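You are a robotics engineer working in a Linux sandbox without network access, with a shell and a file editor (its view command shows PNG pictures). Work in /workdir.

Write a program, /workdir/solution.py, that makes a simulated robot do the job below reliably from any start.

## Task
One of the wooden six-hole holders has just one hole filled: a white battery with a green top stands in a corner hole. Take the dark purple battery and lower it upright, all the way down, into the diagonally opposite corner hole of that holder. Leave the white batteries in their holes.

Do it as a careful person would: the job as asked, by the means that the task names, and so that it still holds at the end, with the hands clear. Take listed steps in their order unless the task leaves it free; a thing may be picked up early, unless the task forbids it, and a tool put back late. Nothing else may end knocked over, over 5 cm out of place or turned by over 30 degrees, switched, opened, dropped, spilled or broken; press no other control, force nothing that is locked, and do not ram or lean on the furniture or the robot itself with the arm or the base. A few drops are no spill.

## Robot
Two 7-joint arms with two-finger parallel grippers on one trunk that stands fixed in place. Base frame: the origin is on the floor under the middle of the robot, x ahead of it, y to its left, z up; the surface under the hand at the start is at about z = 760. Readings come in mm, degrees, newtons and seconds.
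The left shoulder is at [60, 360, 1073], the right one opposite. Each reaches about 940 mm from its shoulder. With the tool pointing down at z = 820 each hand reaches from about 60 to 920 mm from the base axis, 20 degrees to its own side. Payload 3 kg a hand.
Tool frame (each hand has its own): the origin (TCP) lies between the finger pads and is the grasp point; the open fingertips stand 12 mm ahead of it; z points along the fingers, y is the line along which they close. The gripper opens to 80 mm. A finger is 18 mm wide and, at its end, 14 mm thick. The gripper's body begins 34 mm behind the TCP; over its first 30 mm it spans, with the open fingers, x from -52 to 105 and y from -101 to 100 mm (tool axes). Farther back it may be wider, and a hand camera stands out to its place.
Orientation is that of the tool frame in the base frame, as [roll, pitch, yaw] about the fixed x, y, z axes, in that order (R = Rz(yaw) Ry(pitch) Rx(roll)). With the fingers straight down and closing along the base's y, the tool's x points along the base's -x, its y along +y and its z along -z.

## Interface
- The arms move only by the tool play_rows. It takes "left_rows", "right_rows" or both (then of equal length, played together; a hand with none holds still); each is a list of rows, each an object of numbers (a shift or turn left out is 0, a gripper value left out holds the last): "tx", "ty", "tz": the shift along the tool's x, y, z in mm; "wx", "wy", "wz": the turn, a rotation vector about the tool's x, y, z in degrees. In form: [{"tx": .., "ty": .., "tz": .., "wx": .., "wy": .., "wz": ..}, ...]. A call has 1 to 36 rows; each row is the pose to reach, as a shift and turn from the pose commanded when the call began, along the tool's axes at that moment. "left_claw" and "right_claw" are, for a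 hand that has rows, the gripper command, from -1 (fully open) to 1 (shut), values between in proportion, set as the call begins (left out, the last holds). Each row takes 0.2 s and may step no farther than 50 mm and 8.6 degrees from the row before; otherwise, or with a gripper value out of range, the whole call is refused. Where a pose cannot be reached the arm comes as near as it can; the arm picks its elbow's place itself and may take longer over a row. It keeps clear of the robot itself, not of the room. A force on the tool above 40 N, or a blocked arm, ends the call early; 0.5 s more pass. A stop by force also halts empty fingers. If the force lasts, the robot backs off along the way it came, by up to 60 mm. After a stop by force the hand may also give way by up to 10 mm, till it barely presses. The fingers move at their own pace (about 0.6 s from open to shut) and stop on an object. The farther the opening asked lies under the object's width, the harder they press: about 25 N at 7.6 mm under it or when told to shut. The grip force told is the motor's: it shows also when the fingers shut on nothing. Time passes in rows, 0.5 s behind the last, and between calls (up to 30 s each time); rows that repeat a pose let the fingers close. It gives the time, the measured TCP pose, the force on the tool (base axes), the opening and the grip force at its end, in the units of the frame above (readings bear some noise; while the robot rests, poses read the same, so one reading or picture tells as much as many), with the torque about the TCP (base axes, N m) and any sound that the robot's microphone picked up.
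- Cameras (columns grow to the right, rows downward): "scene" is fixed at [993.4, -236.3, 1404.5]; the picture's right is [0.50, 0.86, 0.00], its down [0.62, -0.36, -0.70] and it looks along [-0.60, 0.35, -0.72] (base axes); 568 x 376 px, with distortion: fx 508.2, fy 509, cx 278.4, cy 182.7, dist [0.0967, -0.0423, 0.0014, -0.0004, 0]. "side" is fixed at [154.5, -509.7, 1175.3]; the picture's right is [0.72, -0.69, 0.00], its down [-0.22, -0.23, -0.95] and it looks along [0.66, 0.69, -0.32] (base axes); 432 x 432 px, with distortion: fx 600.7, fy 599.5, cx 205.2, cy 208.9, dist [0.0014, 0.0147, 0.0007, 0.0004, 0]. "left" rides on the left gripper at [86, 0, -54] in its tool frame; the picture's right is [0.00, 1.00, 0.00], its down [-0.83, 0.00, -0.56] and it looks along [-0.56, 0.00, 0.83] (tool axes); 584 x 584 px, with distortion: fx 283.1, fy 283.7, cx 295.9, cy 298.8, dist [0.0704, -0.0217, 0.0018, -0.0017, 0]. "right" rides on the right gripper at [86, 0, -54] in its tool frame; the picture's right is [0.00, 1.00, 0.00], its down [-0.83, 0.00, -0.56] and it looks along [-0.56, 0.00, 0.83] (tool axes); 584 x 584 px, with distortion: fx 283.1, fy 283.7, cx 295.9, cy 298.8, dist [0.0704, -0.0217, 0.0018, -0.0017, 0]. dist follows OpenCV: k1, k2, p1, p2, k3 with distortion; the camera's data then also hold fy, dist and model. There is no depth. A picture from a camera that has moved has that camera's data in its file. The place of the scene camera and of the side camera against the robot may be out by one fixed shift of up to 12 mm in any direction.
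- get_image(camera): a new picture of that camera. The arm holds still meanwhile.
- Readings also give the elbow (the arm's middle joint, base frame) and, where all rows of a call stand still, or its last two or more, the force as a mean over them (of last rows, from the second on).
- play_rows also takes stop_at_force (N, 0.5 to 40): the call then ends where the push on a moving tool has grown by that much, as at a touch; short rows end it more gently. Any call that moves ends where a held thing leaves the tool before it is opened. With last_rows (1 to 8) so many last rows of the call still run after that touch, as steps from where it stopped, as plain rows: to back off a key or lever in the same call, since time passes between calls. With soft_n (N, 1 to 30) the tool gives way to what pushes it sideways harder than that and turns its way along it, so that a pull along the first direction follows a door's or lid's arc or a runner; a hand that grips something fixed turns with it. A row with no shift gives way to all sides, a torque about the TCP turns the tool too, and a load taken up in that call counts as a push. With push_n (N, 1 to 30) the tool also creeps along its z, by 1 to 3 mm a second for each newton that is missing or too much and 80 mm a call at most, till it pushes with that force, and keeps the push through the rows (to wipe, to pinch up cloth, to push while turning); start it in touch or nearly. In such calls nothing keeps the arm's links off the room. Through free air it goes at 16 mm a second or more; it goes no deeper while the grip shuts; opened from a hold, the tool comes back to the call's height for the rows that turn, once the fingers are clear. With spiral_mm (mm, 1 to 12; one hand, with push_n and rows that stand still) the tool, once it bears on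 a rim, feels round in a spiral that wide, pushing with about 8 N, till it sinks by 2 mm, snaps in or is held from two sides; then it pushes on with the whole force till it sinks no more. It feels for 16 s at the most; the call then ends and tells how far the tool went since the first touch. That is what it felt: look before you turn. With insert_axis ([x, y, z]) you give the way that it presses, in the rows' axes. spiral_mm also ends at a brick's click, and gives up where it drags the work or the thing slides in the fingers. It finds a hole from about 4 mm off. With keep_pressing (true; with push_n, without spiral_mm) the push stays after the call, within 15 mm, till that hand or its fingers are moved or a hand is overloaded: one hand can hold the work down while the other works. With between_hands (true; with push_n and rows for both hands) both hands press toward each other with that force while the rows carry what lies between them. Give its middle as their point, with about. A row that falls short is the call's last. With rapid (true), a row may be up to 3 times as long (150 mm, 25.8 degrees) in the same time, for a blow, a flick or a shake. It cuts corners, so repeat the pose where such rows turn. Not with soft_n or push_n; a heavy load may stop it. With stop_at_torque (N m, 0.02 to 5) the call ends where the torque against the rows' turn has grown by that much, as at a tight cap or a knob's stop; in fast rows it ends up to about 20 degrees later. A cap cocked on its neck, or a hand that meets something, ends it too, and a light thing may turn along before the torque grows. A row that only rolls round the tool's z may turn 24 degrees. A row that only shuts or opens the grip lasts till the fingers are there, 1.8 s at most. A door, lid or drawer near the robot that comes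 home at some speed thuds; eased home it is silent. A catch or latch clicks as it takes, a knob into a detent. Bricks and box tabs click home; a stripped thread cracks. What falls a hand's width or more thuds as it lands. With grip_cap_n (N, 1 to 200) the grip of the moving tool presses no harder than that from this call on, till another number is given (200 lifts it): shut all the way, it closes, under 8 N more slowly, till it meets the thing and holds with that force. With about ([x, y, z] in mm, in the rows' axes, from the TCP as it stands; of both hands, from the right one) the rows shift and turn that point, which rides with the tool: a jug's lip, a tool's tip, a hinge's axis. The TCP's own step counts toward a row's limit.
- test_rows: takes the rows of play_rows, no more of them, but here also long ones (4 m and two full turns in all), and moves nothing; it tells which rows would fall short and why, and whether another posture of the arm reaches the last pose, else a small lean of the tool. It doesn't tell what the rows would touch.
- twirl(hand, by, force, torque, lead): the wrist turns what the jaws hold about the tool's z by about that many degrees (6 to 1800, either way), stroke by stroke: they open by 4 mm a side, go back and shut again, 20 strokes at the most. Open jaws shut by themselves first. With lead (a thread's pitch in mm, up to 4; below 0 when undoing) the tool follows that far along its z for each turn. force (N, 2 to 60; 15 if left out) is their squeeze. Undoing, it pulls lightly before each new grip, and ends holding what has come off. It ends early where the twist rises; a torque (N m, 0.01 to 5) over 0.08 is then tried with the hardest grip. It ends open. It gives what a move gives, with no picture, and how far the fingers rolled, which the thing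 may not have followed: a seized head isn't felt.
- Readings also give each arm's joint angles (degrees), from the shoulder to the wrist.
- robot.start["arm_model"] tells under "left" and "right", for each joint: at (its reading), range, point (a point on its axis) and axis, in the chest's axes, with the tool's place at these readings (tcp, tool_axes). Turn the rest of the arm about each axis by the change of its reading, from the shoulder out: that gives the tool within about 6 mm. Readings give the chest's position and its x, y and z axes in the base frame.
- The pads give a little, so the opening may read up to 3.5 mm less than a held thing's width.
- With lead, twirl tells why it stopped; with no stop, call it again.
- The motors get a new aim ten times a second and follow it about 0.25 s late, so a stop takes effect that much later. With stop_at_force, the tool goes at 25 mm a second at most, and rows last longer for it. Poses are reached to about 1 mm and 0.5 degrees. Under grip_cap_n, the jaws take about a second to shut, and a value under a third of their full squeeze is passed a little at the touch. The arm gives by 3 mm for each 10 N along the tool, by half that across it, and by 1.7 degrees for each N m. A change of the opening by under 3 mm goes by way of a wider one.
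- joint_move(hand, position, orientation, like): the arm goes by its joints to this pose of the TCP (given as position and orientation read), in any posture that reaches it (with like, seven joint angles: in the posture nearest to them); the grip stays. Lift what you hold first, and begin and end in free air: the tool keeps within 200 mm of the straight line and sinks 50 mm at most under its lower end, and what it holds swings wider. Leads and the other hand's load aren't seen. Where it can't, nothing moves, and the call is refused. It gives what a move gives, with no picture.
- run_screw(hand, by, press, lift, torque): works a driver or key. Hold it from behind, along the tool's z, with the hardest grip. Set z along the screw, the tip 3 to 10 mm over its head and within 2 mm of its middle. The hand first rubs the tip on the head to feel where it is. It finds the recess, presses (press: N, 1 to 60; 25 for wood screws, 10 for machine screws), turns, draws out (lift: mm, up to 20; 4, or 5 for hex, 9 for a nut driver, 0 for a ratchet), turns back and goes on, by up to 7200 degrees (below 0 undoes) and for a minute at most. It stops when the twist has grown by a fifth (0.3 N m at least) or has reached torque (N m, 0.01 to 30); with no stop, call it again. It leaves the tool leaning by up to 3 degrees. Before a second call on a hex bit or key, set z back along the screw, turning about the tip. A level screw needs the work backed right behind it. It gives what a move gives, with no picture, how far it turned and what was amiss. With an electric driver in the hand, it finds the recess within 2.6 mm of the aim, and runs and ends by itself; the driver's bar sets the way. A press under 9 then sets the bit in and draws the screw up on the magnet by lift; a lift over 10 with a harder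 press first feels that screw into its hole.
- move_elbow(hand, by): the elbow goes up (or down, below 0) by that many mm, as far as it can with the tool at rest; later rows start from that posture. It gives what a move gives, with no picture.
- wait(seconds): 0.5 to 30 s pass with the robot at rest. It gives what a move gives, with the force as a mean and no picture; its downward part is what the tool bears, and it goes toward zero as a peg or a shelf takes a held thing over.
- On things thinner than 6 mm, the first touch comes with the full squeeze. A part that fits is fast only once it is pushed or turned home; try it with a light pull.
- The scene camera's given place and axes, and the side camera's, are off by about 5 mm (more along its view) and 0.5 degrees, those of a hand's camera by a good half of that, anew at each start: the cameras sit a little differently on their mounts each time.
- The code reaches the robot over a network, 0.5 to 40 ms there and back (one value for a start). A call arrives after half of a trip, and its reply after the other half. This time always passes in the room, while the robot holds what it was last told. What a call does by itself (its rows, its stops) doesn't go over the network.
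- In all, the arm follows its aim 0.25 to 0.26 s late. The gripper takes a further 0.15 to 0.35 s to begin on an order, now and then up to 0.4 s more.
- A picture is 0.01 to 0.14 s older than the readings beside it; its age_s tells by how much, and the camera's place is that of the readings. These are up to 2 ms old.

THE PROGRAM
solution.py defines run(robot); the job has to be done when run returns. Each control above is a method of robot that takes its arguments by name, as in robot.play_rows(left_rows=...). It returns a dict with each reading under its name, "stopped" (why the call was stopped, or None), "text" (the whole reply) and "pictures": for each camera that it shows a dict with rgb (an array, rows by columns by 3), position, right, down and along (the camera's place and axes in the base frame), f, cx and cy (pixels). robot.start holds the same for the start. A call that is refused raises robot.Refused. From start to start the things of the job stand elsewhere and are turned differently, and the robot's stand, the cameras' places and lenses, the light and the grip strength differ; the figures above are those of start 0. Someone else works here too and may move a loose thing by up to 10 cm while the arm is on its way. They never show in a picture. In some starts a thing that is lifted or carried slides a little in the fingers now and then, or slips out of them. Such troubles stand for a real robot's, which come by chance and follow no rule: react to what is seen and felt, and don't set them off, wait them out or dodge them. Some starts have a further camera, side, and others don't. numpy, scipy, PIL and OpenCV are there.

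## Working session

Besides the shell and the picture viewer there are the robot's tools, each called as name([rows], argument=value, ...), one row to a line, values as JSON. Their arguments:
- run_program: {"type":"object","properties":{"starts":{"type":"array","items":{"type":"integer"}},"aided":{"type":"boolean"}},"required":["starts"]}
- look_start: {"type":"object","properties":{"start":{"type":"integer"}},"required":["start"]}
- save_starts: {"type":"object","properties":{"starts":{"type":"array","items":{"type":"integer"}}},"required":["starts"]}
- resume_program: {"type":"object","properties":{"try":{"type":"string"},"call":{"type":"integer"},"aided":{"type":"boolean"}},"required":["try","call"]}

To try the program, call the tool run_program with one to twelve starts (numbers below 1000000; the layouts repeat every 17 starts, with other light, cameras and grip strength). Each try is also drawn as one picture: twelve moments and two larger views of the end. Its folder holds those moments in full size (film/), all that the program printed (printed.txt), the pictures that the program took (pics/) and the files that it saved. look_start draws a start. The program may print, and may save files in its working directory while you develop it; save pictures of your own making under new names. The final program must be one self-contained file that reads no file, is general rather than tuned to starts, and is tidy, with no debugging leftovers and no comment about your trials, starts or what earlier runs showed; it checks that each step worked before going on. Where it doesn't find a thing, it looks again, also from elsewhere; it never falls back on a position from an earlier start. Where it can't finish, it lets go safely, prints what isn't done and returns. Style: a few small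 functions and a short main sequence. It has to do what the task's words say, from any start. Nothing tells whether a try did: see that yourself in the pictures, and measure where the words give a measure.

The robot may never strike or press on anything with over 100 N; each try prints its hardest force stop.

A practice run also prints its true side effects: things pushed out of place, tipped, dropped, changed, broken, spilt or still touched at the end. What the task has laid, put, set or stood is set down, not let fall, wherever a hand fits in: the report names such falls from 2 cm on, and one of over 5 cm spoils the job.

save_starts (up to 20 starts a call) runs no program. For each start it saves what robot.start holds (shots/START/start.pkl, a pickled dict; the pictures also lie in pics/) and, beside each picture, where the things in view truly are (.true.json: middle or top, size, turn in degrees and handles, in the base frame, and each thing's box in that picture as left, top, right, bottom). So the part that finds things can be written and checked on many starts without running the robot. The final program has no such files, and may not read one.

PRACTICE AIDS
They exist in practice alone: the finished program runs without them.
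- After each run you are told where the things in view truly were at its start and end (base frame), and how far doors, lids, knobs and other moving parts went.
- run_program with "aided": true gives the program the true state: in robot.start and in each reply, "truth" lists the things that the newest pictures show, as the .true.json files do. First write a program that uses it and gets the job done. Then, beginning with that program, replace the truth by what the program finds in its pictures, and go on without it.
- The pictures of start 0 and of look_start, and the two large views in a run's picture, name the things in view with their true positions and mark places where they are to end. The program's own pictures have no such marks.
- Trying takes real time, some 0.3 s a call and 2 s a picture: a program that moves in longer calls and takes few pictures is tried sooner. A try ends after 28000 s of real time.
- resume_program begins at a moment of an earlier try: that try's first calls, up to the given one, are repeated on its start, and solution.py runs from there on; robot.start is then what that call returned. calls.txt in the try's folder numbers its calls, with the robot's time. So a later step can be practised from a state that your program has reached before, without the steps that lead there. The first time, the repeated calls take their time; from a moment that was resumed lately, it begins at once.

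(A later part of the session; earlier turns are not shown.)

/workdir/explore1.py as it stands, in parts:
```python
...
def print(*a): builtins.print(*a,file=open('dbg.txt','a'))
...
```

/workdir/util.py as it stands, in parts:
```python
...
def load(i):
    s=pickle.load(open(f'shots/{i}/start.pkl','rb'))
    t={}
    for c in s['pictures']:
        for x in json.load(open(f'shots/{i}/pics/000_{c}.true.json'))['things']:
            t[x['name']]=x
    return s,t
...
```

```bash
cd /workdir && cmp core.py solution.py && wc -l core.py && cat core.py | sed -n 1,380p
```

```text
743 core.py
"""Lower the purple battery into the corner hole diagonally opposite the green-topped one.

A hand camera circles the holder, which also calibrates that camera. The battery is gripped near
its top, lined up with the hole by sight, lowered under a force limit and checked once released.
Lengths are in mm, in the base frame.
"""
from typing import NamedTuple

import cv2
import numpy as np
from scipy.ndimage import label
from scipy.optimize import least_squares
from scipy.spatial.transform import Rotation as Rot

UP = np.array([0.0, 0.0, 1.0])
TABLE_Z = 760.0

HOLDER_HEIGHT = 30.0
HOLDER_HALF_SIZE = np.array([45.0, 30.0])
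HOLE_GRID = np.array([[x, y, 0.0] for y in (-15, 15) for x in (-30, 0, 30)])
HOLE_RADIUS = 7.7
HOLE_DEPTH = 27.0

BATTERY_LENGTH = 50.5
BATTERY_RADIUS = 7.1
SLEEVE_START = 1.0
SLEEVE_END = 39.5
SEATED_HEIGHT = BATTERY_LENGTH - HOLE_DEPTH

WRIST_REACH = 709.0
WRIST_BEHIND_TCP = 207.0
WRIST_BESIDE_TCP = 88.0
FINGERTIP_AHEAD = 12.0
FINGER_HALF_WIDTH = 9.0
FINGER_THICKNESS = 14.0
FULL_OPENING = 80.0
GRIP_OPENING = 28.0

SLIDES = np.arange(-16, 22, 0.5)
SWINGS = Rot.from_rotvec(np.outer(np.arange(-12, 12.5, 0.5), [0, 1, 0]), degrees=True).as_matrix()

CLEARANCE = 6.0
ENTERED = 4.0
LEAST_HOLD = 10.0
ATTEMPTS = 8


class Setback(Exception):
    """A step did not work out, so the scene has to be looked at afresh."""


def unit(vectors):
    return vectors / np.linalg.norm(vectors, axis=-1, keepdims=True)


def ring(count):
    """Level unit vectors spread evenly round a circle."""
    angles = np.arange(count) * 2 * np.pi / count
    return np.stack([np.cos(angles), np.sin(angles), np.zeros(count)], axis=-1)


def square_to(axis, toward):
    """The unit vector at right angles to `axis` that comes nearest to `toward`."""
    return unit(toward - (toward @ axis) * axis + 1e-9)


class Holder(NamedTuple):
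    centre: np.ndarray  # of the top face
    yaw: float
    green: int  # index of the hole with the green-topped battery

    @property
    def holes(self):
        return self.centre + Rot.from_euler("z", self.yaw).apply(HOLE_GRID)

    @property
    def goal(self):
        return self.holes[5 - self.green]

    @property
    def landing(self):
        """The bare wood between the goal and its three neighbours."""
        return (self.goal + self.holes[1]) / 2

    def hides(self, points):
        """Which points lie inside the holder's box."""
        local = Rot.from_euler("z", -self.yaw).apply(points - self.centre)
        return (abs(local[:, :2]) < HOLDER_HALF_SIZE).all(axis=1) & (local[:, 2] < -1.5)


class Battery(NamedTuple):
    foot: np.ndarray
    axis: np.ndarray

    def at(self, heights):
        return self.foot + np.multiply.outer(heights, self.axis)

    @property
    def lean(self):
        return np.degrees(np.arccos(np.clip(self.axis[2], -1, 1)))


# ---------------------------------------------------------------- pictures

def sample(image, pixels):
    """Image values at an array of pixel positions; zero outside the picture."""
    grid = pixels.reshape(-1, pixels.shape[-2], 2).astype(np.float32)
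    return cv2.remap(image, grid, None, cv2.INTER_LINEAR).reshape(pixels.shape[:-1] + image.shape[2:])


class View:
    """A picture with its camera. `mount` corrects the camera's place (mm) and turn (degrees)."""

    def __init__(self, picture, mount=(0,) * 6):
        self.picture = picture
        self.rgb = cv2.GaussianBlur(picture["rgb"].astype(np.float32), (0, 0), 0.7)
        red, green, blue = np.log(self.rgb + 8).transpose(2, 0, 1)
        self.dark = -(red + green) / 2
        self.warm = red - blue
        self.purple = red + blue - 2 * green
        self.green = ((green - red > -0.04) & (self.purple < -0.22)).astype(np.float32)
        self.remount(mount)

    def remount(self, mount):
        axes = np.array([self.picture[name] for name in ("right", "down", "along")], float).T
        self.origin = self.picture["position"] + axes @ mount[:3]
        self.axes = axes @ Rot.from_rotvec(mount[3:], degrees=True).as_matrix()
        return self

    def project(self, points):
        camera = self.picture
        local = (points - self.origin) @ self.axes
        x, y = np.moveaxis(np.clip(local[..., :2] / np.maximum(local[..., 2:], 1), -1.6, 1.6), -1, 0)
        k1, k2, p1, p2, k3 = camera.get("dist", np.zeros(5))
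        r2 = x * x + y * y
        gain = 1 + r2 * (k1 + r2 * (k2 + r2 * k3))
        u = x * gain + 2 * p1 * x * y + p2 * (r2 + 2 * x * x)
        v = y * gain + 2 * p2 * x * y + p1 * (r2 + 2 * y * y)
        return np.stack([camera["cx"] + camera["f"] * u, camera["cy"] + camera.get("fy", camera["f"]) * v], axis=-1)

    def pixels_per_mm(self, point):
        return self.picture["f"] / max((point - self.origin) @ self.axes[:, 2], 40)

    def sleeve_mask(self, wood):
        """Pixels coloured like the purple sleeve, judged against the holder's wood."""
        purple, warm = self.purple - wood[0], self.warm - wood[1]
        mask = (purple > 0.28) & (warm > -0.65) & (warm < 0.1)
        return cv2.morphologyEx(mask.astype(np.uint8), cv2.MORPH_OPEN, np.ones((3, 3)))


def find_edges(view, points, outward, reach, level):
    """Search across an outline for the colour edge at which the map `level` falls.

    Gives the pixels found, the search directions and which of them are valid."""
    pixels = view.project(points)
    normals = unit(view.project(points + 0.1 * outward) - pixels + 1e-9)
    reach = max(reach * view.pixels_per_mm(points[0]), 1.5)
    steps = np.arange(-reach - 2, reach + 2.01, 0.25)
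    lines = pixels[:, None] + steps[:, None] * normals[:, None]
    rgb, values = sample(view.rgb, lines), sample(level, lines)
    fall = values[:, :-16] - values[:, 16:]
    contrast = np.linalg.norm(rgb[:, 10:-6] - rgb[:, 6:-10], axis=2)
    best = np.argmax(contrast * (fall > 0.6 * fall.max(axis=1, keepdims=True)), axis=1)[:, None]
    weight = np.maximum(contrast - 0.7 * np.take_along_axis(contrast, best, 1), 0)
    weight *= abs(np.arange(contrast.shape[1]) - best) <= 6
    offsets = weight @ steps[8:-8] / (weight.sum(axis=1) + 1e-9)
    valid = (fall.max(axis=1) > 0.12) & (rgb.sum(axis=2).min(axis=1) > 0)
    return pixels + offsets[:, None] * normals, normals, valid


def fit_outline(views, outline, spread, level):
    """Find the changes, about `spread` in size, that lay `outline(view, changes)` on nearby edges.

    Gives the changes and the share of the outline that then meets an edge."""
    def misses(changes):
        return np.concatenate([((view.project(outline(view, changes)[0]) - found) * normals).sum(axis=1)[valid]
                               for view, (found, normals, valid) in zip(views, edges)])

    changes = np.zeros(len(spread))
    for reach in np.geomspace(4.0, 1.0, 4):
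        edges = [find_edges(view, *outline(view, changes), reach, getattr(view, level)) for view in views]
        changes = least_squares(lambda c: np.r_[misses(c), c / spread], changes, x_scale=spread,
                                loss=lambda z: robust_loss(z, len(spread)), f_scale=0.45 * reach, max_nfev=20).x
    return changes, np.sum(abs(misses(changes)) < 1.2) / sum(len(valid) for _, _, valid in edges)


def robust_loss(squares, priors):
    """Cauchy loss with its derivatives; the last `priors` terms stay quadratic."""
    loss = np.array([np.log1p(squares), 1 / (1 + squares), -1 / (1 + squares) ** 2])
    loss[:, -priors:] = squares[-priors:], np.ones(priors), np.zeros(priors)
    return loss


# ---------------------------------------------------------------- the holder

def hole_map(view, grid, step):
    """How much each place of a level grid looks like a dark hole in light wood."""
    pixels = view.project(grid)
    dark, warm = sample(view.dark, pixels), sample(view.warm, pixels)
    disc, patch = (cv2.GaussianBlur(dark, (0, 0), sigma / step) for sigma in (3.0, 1.2))
    index = np.dstack(np.meshgrid(np.arange(grid.shape[1]), np.arange(grid.shape[0])))
    around = np.sort([sample(patch, index + spoke[:2] * 11 / step) for spoke in ring(8)], axis=0)
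    seen = cv2.erode((dark < 0).astype(np.uint8), np.ones((9, 9)))
    return (disc - around[-3]) * seen * (cv2.GaussianBlur(warm, (0, 0), 8 / step) > 0.3)


def green_tops(view, holes):
    """For each hole, how surely (0 to 1) a green-topped battery stands in it."""
    cap = np.concatenate([6 * ring(12) + UP * (SEATED_HEIGHT - below) for below in (1, 6)])
    return np.clip(4 * sample(view.green, view.project(holes[:, None] + cap)).mean(axis=1), 0, 1)


def grids_through(spots):
    """Every placing of the hole grid that has two neighbouring holes on two of the spots."""
    for first, second in np.argwhere(abs(np.linalg.norm(spots[:, None] - spots, axis=2) - 30) < 4):
        dx, dy, _ = spots[second] - spots[first]
        middle, yaw = (spots[first] + spots[second]) / 2, np.arctan2(dy, dx)
        for along, across, turn in (15, 15, 0), (-15, 15, 0), (0, 0, np.pi / 2), (0, 30, np.pi / 2):
            yield Holder(middle + Rot.from_euler("z", yaw).apply([along, across, 0]), yaw + turn, 0)


def detect_holder(view, centre, span, step=1.5):
    """The holder within `span` of `centre` whose only green top is in a corner, or None."""
    xs, ys = (np.arange(middle - half, middle + half, step) for middle, half in zip(centre, span))
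    grid = np.stack(np.broadcast_arrays(xs[None], ys[:, None], centre[2]), axis=-1)
    dark = hole_map(view, grid, step)
    peaks = (dark == cv2.dilate(dark, np.ones((9, 9)))) & (dark > 0.2)
    spots = grid[peaks][np.argsort(-dark[peaks])[:80]]
    empty = np.clip(cv2.dilate(dark, np.ones((3, 3))) / 0.45, 0, 1)
    rated = []
    for holder in grids_through(spots):
        green = green_tops(view, holder.holes)
        score = np.maximum(sample(empty, (holder.holes - grid[0, 0])[:, :2] / step), green).sum()
        if score > 4.5:
            rated.append((score, holder, green))
    rated.sort(key=lambda entry: -entry[0])
    for rank, (_, holder, green) in enumerate(rated):
        outranked = any(np.linalg.norm(holder.centre - other.centre) < 60 for _, other, _ in rated[:rank])
        corner = int(np.argmax(green))
        if not outranked and (green > 0.6).sum() == 1 and corner not in (1, 4):
            return Holder(holder.centre, holder.yaw + np.pi * (corner > 2), min(corner, 5 - corner))
    return None


def refine_holder(view, holder, height_spread=1e-3):
    """The holder fitted to its hole rims in one view, or None if they are not there."""
    spokes = np.tile(ring(24), (6, 1))

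    def changed(changes):
        return Holder(holder.centre + changes[:3], holder.yaw + changes[3], holder.green)

    def rims(_, changes):
        return np.repeat(changed(changes).holes, 24, axis=0) + (HOLE_RADIUS + changes[4]) * spokes, spokes

    changes, share = fit_outline([view], rims, np.array([10, 10, height_spread, 0.2, 0.3]), "dark")
    return changed(changes) if share > 0.36 else None


def track_holder(view, holder):
    """The holder where it is now, for it is loose and may have been moved; None if out of sight."""
    fitted = refine_holder(view, holder)
    if fitted and np.linalg.norm(fitted.centre - holder.centre) < 3:
        return fitted
    found = detect_holder(view, holder.centre, (150, 150))
    return found and refine_holder(view, found) or fitted


def calibrate(views, sightings, mount):
    """The holder and the camera mount that explain all sightings, and the worst miss in pixels."""
    seen = [view.project(sighting.holes) for view, sighting in zip(views, sightings)]

    def misses(p):
        holes = Holder(p[:3], p[3], 0).holes
        return np.ravel([view.remount(p[4:]).project(holes) - pixels for view, pixels in zip(views, seen)])

    last = sightings[-1]
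    p = least_squares(lambda p: np.r_[misses(p), p[4:7] / 10, p[7:] / 0.8], np.r_[last.centre, last.yaw, mount]).x
    return Holder(p[:3], p[3], last.green), p[4:], abs(misses(p)).max()


def wood_colour(views, holder):
    """The purpleness and warmth of the holder's top, as a reference for the colour cast."""
    holes = holder.holes
    between = (holes[[0, 1, 3, 4, 0, 1, 2]] + holes[[1, 2, 4, 5, 3, 4, 5]]) / 2
    return [np.median([sample(getattr(view, level), view.project(between)) for view in views])
            for level in ("purple", "warm")]


# ---------------------------------------------------------------- the battery

def draw_sleeve(view, battery, holder):
    """The pixels that the battery's purple sleeve would cover."""
    drawn = np.zeros(view.dark.shape, np.uint8)
    heights = np.linspace(SLEEVE_START, SLEEVE_END, 39)
    heights = heights[~holder.hides(battery.at(heights))]
    if len(heights) == 0:
        return drawn
    sight = view.origin - battery.foot
    front = square_to(battery.axis, sight)
    rim = BATTERY_RADIUS * ring(16) @ [front, np.cross(battery.axis, front), battery.axis]
    near_end = (SLEEVE_END, BATTERY_LENGTH) if sight @ battery.axis > 0 else (0, SLEEVE_START)
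    for ends, value in (heights[[0, -1]], 1), (np.array(near_end), 0):
        corners = view.project(battery.at(ends)[:, None] + rim).reshape(-1, 2)
        cv2.fillConvexPoly(drawn, cv2.convexHull(np.int32(corners * 16)), value, shift=4)
    return drawn


def best_battery(views, wood, holder, candidates):
    """The candidate whose sleeve best covers the purple in the views, and that overlap (0 to 1)."""
    middle = np.mean([battery.at(SLEEVE_END / 2) for battery in candidates], axis=0)
    both, either = np.zeros(len(candidates)), np.ones(len(candidates))
    for view in views:
        near = np.zeros(view.dark.shape, np.uint8)
        cv2.circle(near, np.int32(view.project(middle)).tolist(), int(35 * view.pixels_per_mm(middle)), 1, -1)
        mask = view.sleeve_mask(wood) & near
        for index, battery in enumerate(candidates):
            drawn = draw_sleeve(view, battery, holder)
            both[index] += cv2.countNonZero(drawn & mask)
            either[index] += cv2.countNonZero(drawn | mask)
    return candidates[int(np.argmax(both / either))], np.max(both / either)


def refine_battery(views, battery, holder):
    """The battery fitted to its sleeve's edges."""
    first = square_to(battery.axis, views[-1].origin - battery.foot)
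    basis = np.array([first, np.cross(battery.axis, first), battery.axis])
    turns = np.linspace(-1.2, 1.2, 13)
    angles = np.r_[turns, turns, np.full(12, np.pi / 2), np.full(12, -np.pi / 2)]
    heights = np.r_[np.repeat([SLEEVE_START, SLEEVE_END], 13), np.tile(np.linspace(3, SLEEVE_END - 2, 12), 2)]
    ends = np.r_[np.full(13, -1), np.ones(13), np.zeros(24)]
    shown = ~holder.hides(battery.at(heights))

    def changed(changes):
        axis = unit(battery.axis + np.radians(changes[3:]) @ basis[:2])
        return Battery(battery.at(SLEEVE_END) + changes[:3] @ basis - SLEEVE_END * axis, axis)

    def sleeve(view, changes):
        guess = changed(changes)
        sight = view.origin - guess.foot
        front = square_to(guess.axis, sight)
        seen = angles * np.arccos(min(BATTERY_RADIUS / (sight @ front), 0.9)) / (np.pi / 2)
        spokes = np.outer(np.cos(seen), front) + np.outer(np.sin(seen), np.cross(guess.axis, front))
        across = np.sign(sight @ guess.axis) * -ends + (ends == 0)
        return (guess.at(heights) + BATTERY_RADIUS * spokes)[shown], (spokes * across[:, None])[shown]

    lean_spread = 1.0 if battery.lean < 1 else 10.0
    changes, _ = fit_outline(views, sleeve, np.array([5, 5, 5, lean_spread, lean_spread]), "purple")
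    return changed(changes)


def sleeve_middle(views, wood, holder, step=3.0):
    """The middle of the place round the holder that looks purple from the most sides, or None."""
    flat, heights = np.arange(-190, 190, step), np.arange(3 - HOLDER_HEIGHT, SLEEVE_END, step)
    grid = holder.centre + np.stack(np.meshgrid(flat, flat, heights, indexing="ij"), axis=-1)
    votes = sum(sample(view.sleeve_mask(wood), view.project(grid)) for view in views)
    for needed in range(len(views), 1, -1):
        labels, _ = label(votes >= needed)
        sizes = np.bincount(labels.ravel())[1:]
        if sizes.size and sizes.max() >= 12:
            return grid[labels == 1 + np.argmax(sizes)].mean(axis=0)
    return None


def locate_battery(views, wood, holder):
    """The purple battery, standing, lying or in a hole, from views from several sides, or None."""
    middle = sleeve_middle(views, wood, holder)
    if middle is None:
        return None
    axes = [UP] + [unit(spoke + UP * rise) for rise in (0, 0.5, 1.7) for spoke in ring(24)]
    candidates = [Battery(middle - axis * SLEEVE_END / 2, axis) for axis in axes]
    candidates += [Battery(np.r_[middle[:2], holder.centre[2] - below], UP) for below in (0, HOLE_DEPTH, HOLDER_HEIGHT)]
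    battery, overlap = best_battery(views, wood, holder, candidates)
    if overlap < 0.1:
        return None
    battery = refine_battery(views, battery, holder)
    return battery if best_battery(views, wood, holder, [battery])[1] > 0.3 else None


def top_in_place(view, wood, battery):
    """Whether the battery's metal top shows where it is expected."""
```

```bash
cd /workdir && sed -n 380,800p core.py
```

```text
    """Whether the battery's metal top shows where it is expected."""
    disc = battery.at(BATTERY_LENGTH) + np.concatenate([1.5 * ring(6), 4 * ring(12)])
    return np.median(sample(view.warm, view.project(disc))) < wood[1] - 0.2


def surface(battery):
    """Points on the top of a battery, given in tool axes, and on its side toward the hand camera."""
    side = [BATTERY_RADIUS * ring(24)[np.arange(-3, 4)] + UP * height for height in np.arange(0.5, BATTERY_LENGTH)]
    top = [radius * ring(4 * radius) + UP * BATTERY_LENGTH for radius in range(1, 7)]
    front = square_to(battery.axis, np.array([1.0, 0.0, 0.0]))
    return battery.foot + np.concatenate(side + top) @ [front, np.cross(battery.axis, front), battery.axis]


# ---------------------------------------------------------------- the arm

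def orientation(angles):
    """The tool turned to (heading, tilt outward from straight down, roll about the fingers)."""
    return Rot.from_euler("ZYZ", [angles[0], 180 - angles[1], angles[2]], degrees=True)


class Arm:
    """One arm with its gripper and camera; it keeps track of the pose last commanded."""

    def __init__(self, robot, side):
        model = robot.start["arm_model"][side]
        self.robot, self.side, self.reply = robot, side, robot.start
        self.shoulder = np.add(model["point"][0], robot.start["chest position"])
        self.roll_way = -np.sign(np.dot(model["axis"][6], model["tool_axes"][2]))
        self.position, self.rotation = self.measured()
        self.angles = np.zeros(3)
        self.mount = np.zeros(6)
        self.held = None  # the battery in tool axes
        self.as_gripped = None  # the same at the moment of gripping, with its colours then

    def reading(self, name):
        return self.reply[f"{self.side}_{name}"]

    def measured(self):
        return np.array(self.reading("position")), Rot.from_euler("xyz", self.reading("orientation"), degrees=True)

    def look(self):
        return View(self.robot.get_image(camera=self.side)["pictures"][self.side], self.mount)

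    def play(self, rows, **options):
        self.reply = self.robot.play_rows(**{f"{self.side}_rows": rows}, **options)
        return self.reply["stopped"]

    def move(self, position, angles=None, step=30.0, **options):
        """Go in a straight line, `step` mm a row. True if nothing stopped the move."""
        angles = self.angles if angles is None else np.array(angles, float)
        slack = (orientation(self.angles).inv() * self.rotation).as_rotvec(degrees=True)
        turn = abs(angles - self.angles).sum() + np.linalg.norm(slack)
        count = int(max(np.linalg.norm(position - self.position) / step, turn / 7)) + 1
        path = [(self.position + t * (position - self.position), self.angles + t * (angles - self.angles), (1 - t) * slack)
                for t in np.r_[1:count + 1, count] / count]
        for first in range(0, len(path), 36):
            if not self.follow(path[first:first + 36], options):
                return False
        return True

    def follow(self, path, options):
        poses = [(position, orientation(angles) * Rot.from_rotvec(slack, degrees=True)) for position, angles, slack in path]
        back = self.rotation.inv()
        rows = [np.r_[back.apply(position - self.position), (back * rotation).as_rotvec(degrees=True)]
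                for position, rotation in poses]
        stopped = self.play([dict(zip(("tx", "ty", "tz", "wx", "wy", "wz"), row.tolist())) for row in rows], **options)
        position, rotation = self.measured()
        gaps = [np.linalg.norm(position - p) + np.degrees((rotation.inv() * r).magnitude()) for p, r in poses]
        if not stopped and gaps[-1] < 8:
            (self.position, self.rotation), self.angles = poses[-1], path[-1][1]
            return True
        self.position, self.rotation, self.angles = position, rotation, path[int(np.argmin(gaps))][1]
        return False

    def shift(self, offset, **options):
        return self.move(self.position + offset, **options)

    def open_to(self, width):
        self.play([{"tz": 0.0}] * 6, **{f"{self.side}_claw": 1 - 2 * width / FULL_OPENING})

    def grips(self):
        return abs(self.reading("grip_width") - 2 * BATTERY_RADIUS) < 4.5

    def heading_to(self, point):
        return np.degrees(np.arctan2(point[1] - self.shoulder[1], point[0] - self.shoulder[0]))

    def can_reach(self, position, angles):
        fingers = orientation(angles).apply(UP)
        span = position - WRIST_BEHIND_TCP * fingers - self.shoulder
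        return np.linalg.norm(span - WRIST_BESIDE_TCP * square_to(fingers, span)) < WRIST_REACH

    def hover(self, position, angles):
        """Go as near to a pose in free air as the arm's reach allows."""
        inward = square_to(UP, self.shoulder - position)
        places = [position + back * inward for back in range(0, 500, 5)]
        if not self.move(next((p for p in places if self.can_reach(p, angles)), places[-1]), angles):
            raise Setback("the arm did not get to its viewpoint")

    def park(self):
        if self.position[2] < TABLE_Z + 140:
            self.shift(UP * (TABLE_Z + 140 - self.position[2]), step=15)
        self.move(np.array([self.shoulder[0] + 420, self.shoulder[1], TABLE_Z + 290]), (0, 0, 0))

    def to_base(self, points):
        position, rotation = self.measured()
        return position + points @ rotation.as_matrix().T

    def colours_at(self, view, points):
        return np.log(sample(view.rgb, view.project(self.to_base(points))) + 8)

    def take_hold(self, battery):
        """Note where the battery sits, centred by the pads, and how it looks there."""
        position, rotation = self.measured()
        self.held = Battery(*rotation.inv().apply([battery.foot - position, battery.axis]) * [1, 0, 1])
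        self.as_gripped = self.held, self.colours_at(self.look(), surface(self.held))

    def review_hold(self, view, holder):
        """Find the slide and swing between the pads at which the battery looks as it did when gripped."""
        first, colours = self.as_gripped
        shown = ~holder.hides(self.to_base(surface(self.held)))
        slid = surface(first)[shown] - SLIDES[:, None, None] * first.axis
        change = self.colours_at(view, np.array([slid @ turn.T for turn in SWINGS])) - colours[shown]
        mismatch = np.minimum(abs(change - np.median(change, axis=(2, 3), keepdims=True)), 0.5).mean(axis=(2, 3))
        swing, slide = np.unravel_index(np.argmin(mismatch), mismatch.shape)
        self.held = Battery(SWINGS[swing] @ (first.foot - SLIDES[slide] * first.axis), SWINGS[swing] @ first.axis)

    def carried(self):
        """Where the held battery is now, unless it has moved in the fingers."""
        return Battery(self.to_base(self.held.foot), self.measured()[1].apply(self.held.axis))


# ---------------------------------------------------------------- looking

def spot_holder(pictures):
    """The holder's rough place in any of the pictures, or None."""
    for rise in 0, 40, -40:
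        for name in sorted(pictures):
            holder = detect_holder(View(pictures[name]), (650, 0, TABLE_Z + HOLDER_HEIGHT + rise), (450, 750))
            if holder:
                return holder
    return None


def search_holder(robot, arms):
    """Look for the holder with the fixed cameras, then with each hand from several places."""
    for arm in arms:
        arm.park()
    holder = spot_holder({name: robot.get_image(camera=name)["pictures"][name]
                          for name in robot.start["pictures"] if name not in ("left", "right")})
    for arm in arms:
        for ahead, aside in (560, 0.4), (680, 0.3), (640, 1.0), (380, 0.5):
            if holder:
                return holder
            arm.hover(np.array([ahead, aside * arm.shoulder[1], TABLE_Z + 240]), (0, 0, 0))
            holder = spot_holder({arm.side: arm.look().picture})
        arm.park()
    if not holder:
        raise Setback("the holder with one green-topped battery is not in sight")
    return holder


def circle_holder(arm, holder, distance):
    """Views of the holder from four sides, each with the holder as seen in it (or None)."""
    stations = [(0, 0), (25, 60), (25, 120), (10, 180)]
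    for tilt, roll in stations[::-1] if abs(arm.angles[2]) > 90 else stations:
        angles = (arm.heading_to(holder.centre), tilt, roll * arm.roll_way)
        camera_side, _, fingers = orientation(angles).as_matrix().T
        arm.hover(holder.centre + distance * (0.4 * square_to(UP, camera_side) + fingers / fingers[2]), angles)
        view = arm.look()
        sighting = detect_holder(view, holder.centre, (170, 170))
        sighting = sighting and refine_holder(view, sighting, height_spread=10)
        holder = sighting or holder
        yield view, sighting


def survey(arm, holder):
    """Calibrate the hand camera on the holder. Gives the holder, its wood's colour and the battery."""
    for distance in 100, 130, 190:
        views, sightings = zip(*circle_holder(arm, holder, distance))
        seen = [(view, sighting) for view, sighting in zip(views, sightings) if sighting]
        if not seen:
            break
        holder = seen[-1][1]
        if len(seen) < 3:
            continue
        fitted, mount, miss = calibrate(*zip(*seen), arm.mount)
        if miss > 1.2:
            continue
        holder, arm.mount = fitted, mount
        views = [view.remount(mount) for view in views]
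        wood = wood_colour(views, holder)
        battery = locate_battery(views, wood, holder)
        if battery:
            return holder, wood, battery
    raise Setback("the holder and the purple battery were not both seen clearly")


def watch_held(arm, holder):
    """Look at how the battery sits in the fingers, and give the holder's present place."""
    if not arm.grips():
        raise Setback("the battery slipped out")
    view = arm.look()
    arm.review_hold(view, holder)
    seen, offset = track_holder(view, holder), arm.carried().foot - holder.goal
    if not seen and np.linalg.norm(offset) < 40 and offset[2] > -ENTERED:
        raise Setback("the holder is no longer under the battery")
    return seen or holder


# ---------------------------------------------------------------- handling

def fingertip_drop(tilt):
    """How far the lowest corner of a fingertip lies below the TCP."""
    return FINGERTIP_AHEAD * np.cos(np.radians(tilt)) + FINGER_HALF_WIDTH * abs(np.sin(np.radians(tilt)))


def fingers_fit(grip, angles, holder):
    """Whether the open fingers keep clear of the holder and of the green-topped battery."""
    across = GRIP_OPENING / 2 + np.linspace(-1, FINGER_THICKNESS + 2, 4)
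    corners = [[x * FINGER_HALF_WIDTH, side * y, z * FINGERTIP_AHEAD]
               for x in (-1, 0, 1) for side in (-1, 1) for y in across for z in (0, 1)]
    points = grip + orientation(angles).apply(corners) - 3 * UP
    dx, dy, dz = (points - holder.holes[holder.green]).T
    return not np.any(holder.hides(points) | (np.hypot(dx, dy) < BATTERY_RADIUS + 3) & (dz < SEATED_HEIGHT))


def plan_grip(arm, holder, battery):
    """The least tilted grip near the battery's top that reaches both it and the goal."""
    for swivel in range(0, 120, 20):
        for tilt in range(0, 50, 2):
            angles = (arm.heading_to(battery.foot) + swivel * arm.roll_way, tilt, 180 * arm.roll_way)
            height = HOLE_DEPTH + fingertip_drop(tilt) + 3
            grip = battery.at(height)
            if arm.can_reach(grip, angles) and arm.can_reach(holder.goal + UP * (height - HOLE_DEPTH), angles):
                if fingers_fit(grip, angles, holder):
                    return grip, angles
                break
    raise Setback("there is no way to grip the battery and reach the goal")


def pick(arm, holder, wood, battery):
    """Grip the standing battery, making sure on the way in that it is still there."""
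    if battery.lean > 15:
        raise Setback("the battery is not standing upright")
    grip, angles = plan_grip(arm, holder, battery)
    arm.open_to(GRIP_OPENING)
    arm.hover(np.r_[grip[:2], arm.position[2]], angles)
    arm.move(grip + UP * 30, step=15)
    if not top_in_place(arm.look(), wood, battery):
        raise Setback("the battery is no longer where it was")
    if not arm.move(grip, step=5, stop_at_force=4):
        raise Setback("the fingers met something on the way down")
    if not top_in_place(arm.look(), wood, battery):
        raise Setback("the battery is not between the fingers")
    arm.open_to(0)
    if not arm.grips():
        raise Setback("the fingers did not close on the battery")
    arm.take_hold(battery)


def carry_height(battery, holder):
    """How high above the holder the battery's foot has to travel to the goal."""
    way = np.linspace(battery.foot, holder.goal, 30) - holder.holes[holder.green]
    passes_green = np.hypot(way[:, 0], way[:, 1]).min() < 2 * BATTERY_RADIUS + 6
    return CLEARANCE + SEATED_HEIGHT * passes_green


def line_up(arm, holder):
    """Bring the battery upright just over the goal, looking after every move."""
    nudges = 0
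    for _ in range(16):
        battery, angles = arm.carried(), arm.angles.copy()
        offset = holder.goal + UP * carry_height(battery, holder) - battery.foot
        gap, rise = np.hypot(*offset[:2]), offset[2]
        swing = np.degrees(np.arcsin(battery.axis @ square_to(UP, arm.rotation.apply([1, 0, 0]))))
        if gap < 2 and battery.foot[2] < holder.goal[2] - ENTERED:
            return holder
        if rise > 3:
            offset = UP * rise
        elif abs(swing) > 3:
            angles[1] += swing
            offset = (arm.rotation.as_matrix() - orientation(angles).as_matrix()) @ arm.held.foot
        elif gap > 4:
            offset[2] = max(rise, 0)
        elif rise < -3 or (gap > 0.5 and nudges < 4):
            nudges += 1
        else:
            return holder
        if BATTERY_LENGTH + arm.held.foot @ arm.held.axis + fingertip_drop(arm.angles[1]) < LEAST_HOLD:
            raise Setback("the battery has slid down to the fingertips")
        arm.move(arm.position + offset, angles, step=4, stop_at_force=5)
        holder = watch_held(arm, holder)
    raise Setback("the battery could not be lined up with the hole")


def sink(arm, level, force):
    """Lower the held battery until it touches or its foot is at `level`."""
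    arm.shift(UP * (level - arm.carried().foot[2]), step=1.25, stop_at_force=force)


def lower(arm, holder):
    """Lower the battery to the bottom of the goal; from the rim, back off and aim again."""
    bottom = holder.goal[2] - HOLE_DEPTH
    for touches in range(10):
        holder = line_up(arm, holder)
        if touches > 2:
            arm.shift(0.2 * touches * ring(5)[2 * touches % 5])
        sink(arm, bottom - 3, force=4)
        holder = watch_held(arm, holder)
        depth = holder.goal[2] - arm.carried().foot[2]
        if depth > ENTERED:
            if depth < HOLE_DEPTH - 2:
                sink(arm, bottom - 2, force=10)
            arm.held = None
            return
    raise Setback("the battery would not enter the hole")


def set_down(arm, holder):
    """Stand the held battery on the holder's bare wood, or straight below if it is elsewhere."""
    holder, foot = track_holder(arm.look(), holder), arm.carried().foot
    if holder and np.linalg.norm(foot - holder.centre) < 65 and foot[2] > holder.centre[2] - ENTERED:
        arm.shift(UP * max(holder.centre[2] + CLEARANCE / 2 - foot[2], 0), step=4)
        arm.shift((holder.landing - foot) * [1, 1, 0], step=4, stop_at_force=5)
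    sink(arm, TABLE_Z - 5, force=4)


def let_go(arm, holder):
    """Set down whatever is still held, open the fingers and rise clear."""
    if arm.held and arm.grips():
        set_down(arm, holder)
    arm.held = None
    if arm.reading("grip_width") < GRIP_OPENING:
        arm.open_to(GRIP_OPENING)
    arm.shift(UP * max(TABLE_Z + 130 - arm.position[2], 0), step=10)
    arm.open_to(FULL_OPENING)


def is_seated(battery, holder):
    offset = battery.foot - (holder.goal - UP * HOLE_DEPTH)
    return np.hypot(*offset[:2]) < 4 and offset[2] < 3 and battery.lean < 6


def run(robot):
    arms = [Arm(robot, side) for side in ("left", "right")]
    holder, arm = spot_holder(robot.start["pictures"]), arms[0]
    for attempts_left in reversed(range(ATTEMPTS + 1)):
        try:
            rough, holder = holder or search_holder(robot, arms), None
            arm, idle = sorted(arms, key=lambda each: np.linalg.norm(rough.goal - each.shoulder))
            idle.park()
            holder, wood, battery = survey(arm, rough)
            if is_seated(battery, holder):
                print("Done: the purple battery is seated in the corner opposite the green-topped one.")
                break
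            if attempts_left:
                pick(arm, holder, wood, battery)
                lower(arm, holder)
        except (Setback, robot.Refused) as setback:
            print(f"Setback: {setback}.")
        let_go(arm, holder)
    else:
        print("Not done: the purple battery is not seated in its hole.")
    arm.park()
```

```bash
cd /workdir && cat dbg.py; echo ------; cat scen.py; echo -----; cat hold.py; echo ----; cat fin.py; ls
```

```text
# ======== debug wrapper
import pickle as _pk
np.set_printoptions(suppress=True, precision=2, linewidth=200)
_log=[]; _T={}
def _p(*a): print(*a,file=open('dbg.txt','a'))
def _f(x):
    if isinstance(x,Holder): return f"H(goal{x.goal} yaw{np.degrees(x.yaw):.1f})"
    if isinstance(x,Battery): return f"B({x.foot} ax{x.axis} lean{x.lean:.1f})"
    if isinstance(x,(tuple,list)): return '('+' '.join(map(_f,x))+')'
    if isinstance(x,(float,np.floating)): return f'{x:.2f}'
    return str(x)
def _wrap(name):
    f=globals()[name]
    def g(*a,**k):
        try: r=f(*a,**k)
        except Setback as e:
            _p(name,'SETBACK',e); raise
        _p(name,_f(r)); return r
    globals()[name]=g
for _n in ('spot_holder','calibrate','survey','plan_grip','top_in_place','best_battery','lower','locate_battery'): _wrap(_n)
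_wh=watch_held
def watch_held(arm,holder):
    try: h=_wh(arm,holder)
    except Setback as e:
        _p('watch_held SETBACK',e); raise
    f=arm.as_gripped[0]; _p('watch_held',_f((h,arm.carried())),'slide %.1f swing %.1f'%(f.foot@f.axis-arm.held.foot@arm.held.axis,np.degrees(np.arcsin(np.cross(f.axis,arm.held.axis)[1]))),'seen' if h is not holder else 'UNSEEN'); return h
class _R:
    def __init__(s,r): s.r=r; s.start=r.start; s.Refused=r.Refused; s.last=r.start
    def play_rows(s,**k):
        side='left' if 'left_rows' in k else 'right'
        r=s.last=s.r.play_rows(**k); g=lambda n:r[side+'_'+n]
        _p('  mv',side[0],r['t'],g('position'),g('orientation'),'F',g('force'),'w',g('grip_width'),g('gripper_force'),k.get('stop_at_force',''),(r['stopped'] or '')[:75])
        return r
    def get_image(s,camera):
        r=s.r.get_image(camera=camera)
        t={x['name']:x for x in r.get('truth',[])}
        _log.append((camera,r['pictures'][camera],t,{k:v for k,v in s.last.items() if k not in('pictures','arm_model')}))
        b=t.get('alkaline battery'); h=t.get('wooden battery holder front right hole')
        _p('  pic',len(_log)-1,camera,*(['TRUE',b['centre'],b['tilt']] if b else []),*([h['top']] if h else []))
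        return r
_run=run
def run(robot):
    try: _run(_R(robot))
    finally: _pk.dump(_log,open('log.pkl','wb'))
------

# ======== scenario harness (development only)
_pick=pick; _state={}
def _carry(arm,holder,wood,battery,foot):
    _pick(arm,holder,wood,battery)
    arm.shift(UP*35,step=6)
    arm.shift((foot-arm.carried().foot)*[1,1,0],step=8)
    arm.shift(UP*(foot[2]-4-arm.carried().foot[2]),step=1.5,stop_at_force=4)
    arm.held=None; arm.open_to(GRIP_OPENING); arm.shift(UP*(890-arm.position[2]),step=10); arm.open_to(80)
def _table(off):
    def f(arm,holder,wood,battery):
        _carry(arm,holder,wood,battery,np.r_[battery.foot[:2]+off,760.]); _p('SCENARIO DONE')
        return _pick(arm,holder,wood,battery)
    return f
def _wronghole(k):
    def f(arm,holder,wood,battery):
        class H2(Holder):
            pass
        g=Holder.goal
        Holder.goal=property(lambda s:s.holes[k(s.green)])
        _pick(arm,holder,wood,battery); lower(arm,holder); let_go(arm,holder)
        Holder.goal=g; _p('SCENARIO DONE')
        return _pick(arm,holder,wood,battery)
    return f
def _belief(off):
    def f(arm,holder,wood,battery):
        _pick(arm,holder,wood,battery)
        lower(arm,holder._replace(centre=holder.centre+np.r_[off,0]))
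        raise Setback('scenario lower ended')
    return f
def _shallow(arm,holder,wood,battery):
    _pick(arm,holder,wood,battery)
    arm.open_to(20); arm.shift(UP*12,step=3); arm.open_to(0); _p('SCENARIO DONE')
def _topple(arm,holder,wood,battery):
    arm.open_to(0); grip,angles=plan_grip(arm,holder,battery)
    arm.hover(np.r_[grip[:2]+[40,0],890],angles); arm.move(grip+[40,0,10],step=5); arm.move(grip+[-8,0,10],step=3); arm.shift(UP*50); _p('SCENARIO DONE')
    return _pick(arm,holder,wood,battery)
def _swing(deg):
    def f(arm,holder,wood,battery):
        _pick(arm,holder,wood,battery)
        a=arm.angles.copy(); b=a+[0,deg,0]
        arm.open_to(24); arm.move(arm.position+UP*2,b); arm.open_to(0); arm.shift(UP*6,step=3); arm.move(arm.position,a); _p('SCENARIO DONE')
    return f
SCEN={(696,-13):_table([-95,0]),(728,166):_table([55,30]),(728,-58):_wronghole(lambda g:1),(728,122):_swing(9),(728,90):_swing(-9),
      (778,62):_shallow,(849,-63):_shallow,(713,94):_table([10,95])}
def pick(arm,holder,wood,battery):
    if not _state:
        _state['x']=1
        key=min(SCEN,key=lambda k:np.linalg.norm(battery.foot[:2]-k))
        if np.linalg.norm(battery.foot[:2]-key)<3:
            return SCEN[key](arm,holder,wood,battery)
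    return _pick(arm,holder,wood,battery)
-----
import sys,re,glob,numpy as np
for d in sorted(sum([glob.glob(f'runs/{a}*') for a in sys.argv[1:]],[])):
    out=[];tr=None;last=''
    for l in open(d+'/dbg.txt').read().splitlines():
        if l.startswith('  mv'): last=l
        if l.startswith('plan_grip ('): out.append('TILT'+l.split()[-2])
        if l.startswith('  pic'):
            m=re.search(r'TRUE \[(.*?)\] (\d+)',l); tr=m and (np.array(m[1].split(','),float),m[2])
        if l.startswith('watch_held (H'):
            m=re.search(r'B\(\[(.*?)\] ax\[(.*?)\]',l); c=np.array(m[1].split(),float)+25.25*np.array(m[2].split(),float); w=l.split()
            out.append(('T' if 'stopped' in last else '')+f"{float(w[-4]):g}/{float(w[-2]):g}"+('(%.1f)'%np.linalg.norm(c-tr[0]) if tr else '')+('U' if w[-1]=='UNSEEN' else ''))
        if 'SETBACK' in l and not l.startswith('watch'): out.append('['+l[l.find('SETBACK')+8:]+']')
    print(d[9:],*out)
----
import sys,glob,json,numpy as np
from PIL import Image, ImageDraw
tiles=[]
for d in sorted(glob.glob(f'runs/{sys.argv[1]}_*')):
    js=[j for j in sorted(glob.glob(d+'/pics/*.json')) if '/000_' not in j]
    z=[json.load(open(j))['position'][2] for j in js]
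    rel=np.round(np.array(z[6:-4])-z[5],1)
    print(d[9:],'camera height over the grip height at each look while holding:',rel.tolist())
    im=Image.open(js[-3][:-4]+'png').crop((132,130,452,450)); ImageDraw.Draw(im).text((4,4),d[9:],fill='yellow'); tiles.append(im)
m=Image.new('RGB',(320*4,320*((len(tiles)+3)//4)))
for i,t in enumerate(tiles): m.paste(t,(320*(i%4),320*(i//4)))
m.save('v/final.png')
bias.py
brief.py
core.py
core_v1.py
core_v2.py
core_v3.py
core_v4.py
dbg.py
exp.py
explore1.py
fin.py
hold.py
kin.py
per.py
pics
runs
scen.py
scen2.py
shots
solution.py
start0
summ.py
t1.out
t1.py
t2.py
t3.py
t4.py
t5.py
t6.py
t7.py
t8.py
t9.py
trk.py
util.py
v
```

```bash
cd /workdir && python - <<'E'
import glob,json,os
seen={}
for d in sorted(glob.glob('shots/*')):
    s=int(os.path.basename(d))
    if s%17 in seen: continue
    fs=glob.glob(d+'/**/*scene*.true.json',recursive=True)
    if not fs: continue
    t=json.load(open(fs[0]))
    t=t if isinstance(t,list) else t.get('things',t)
    b=[x for x in t if 'alkaline' in x['name']]
    seen[s%17]=b[0]['centre'] if b else None
for k in sorted(seen): print(k,seen[k])
E
cat core.py dbg.py scen.py > solution.py
```

```text
0 [696.0, -13.0, 816.0]
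1 [840.0, -13.0, 816.0]
2 [713.0, 94.0, 816.0]
3 [728.0, -58.0, 816.0]
4 [689.0, 37.0, 816.0]
5 [728.0, 206.0, 816.0]
6 [821.0, -63.0, 816.0]
7 [834.0, -63.0, 816.0]
8 [688.0, 37.0, 816.0]
9 [728.0, 166.0, 816.0]
10 [849.0, -63.0, 816.0]
11 [728.0, 122.0, 816.0]
12 [813.0, -63.0, 816.0]
13 [778.0, 62.0, 816.0]
14 [878.0, -13.0, 816.0]
15 [728.0, 90.0, 816.0]
16 [723.0, 115.0, 816.0]
```

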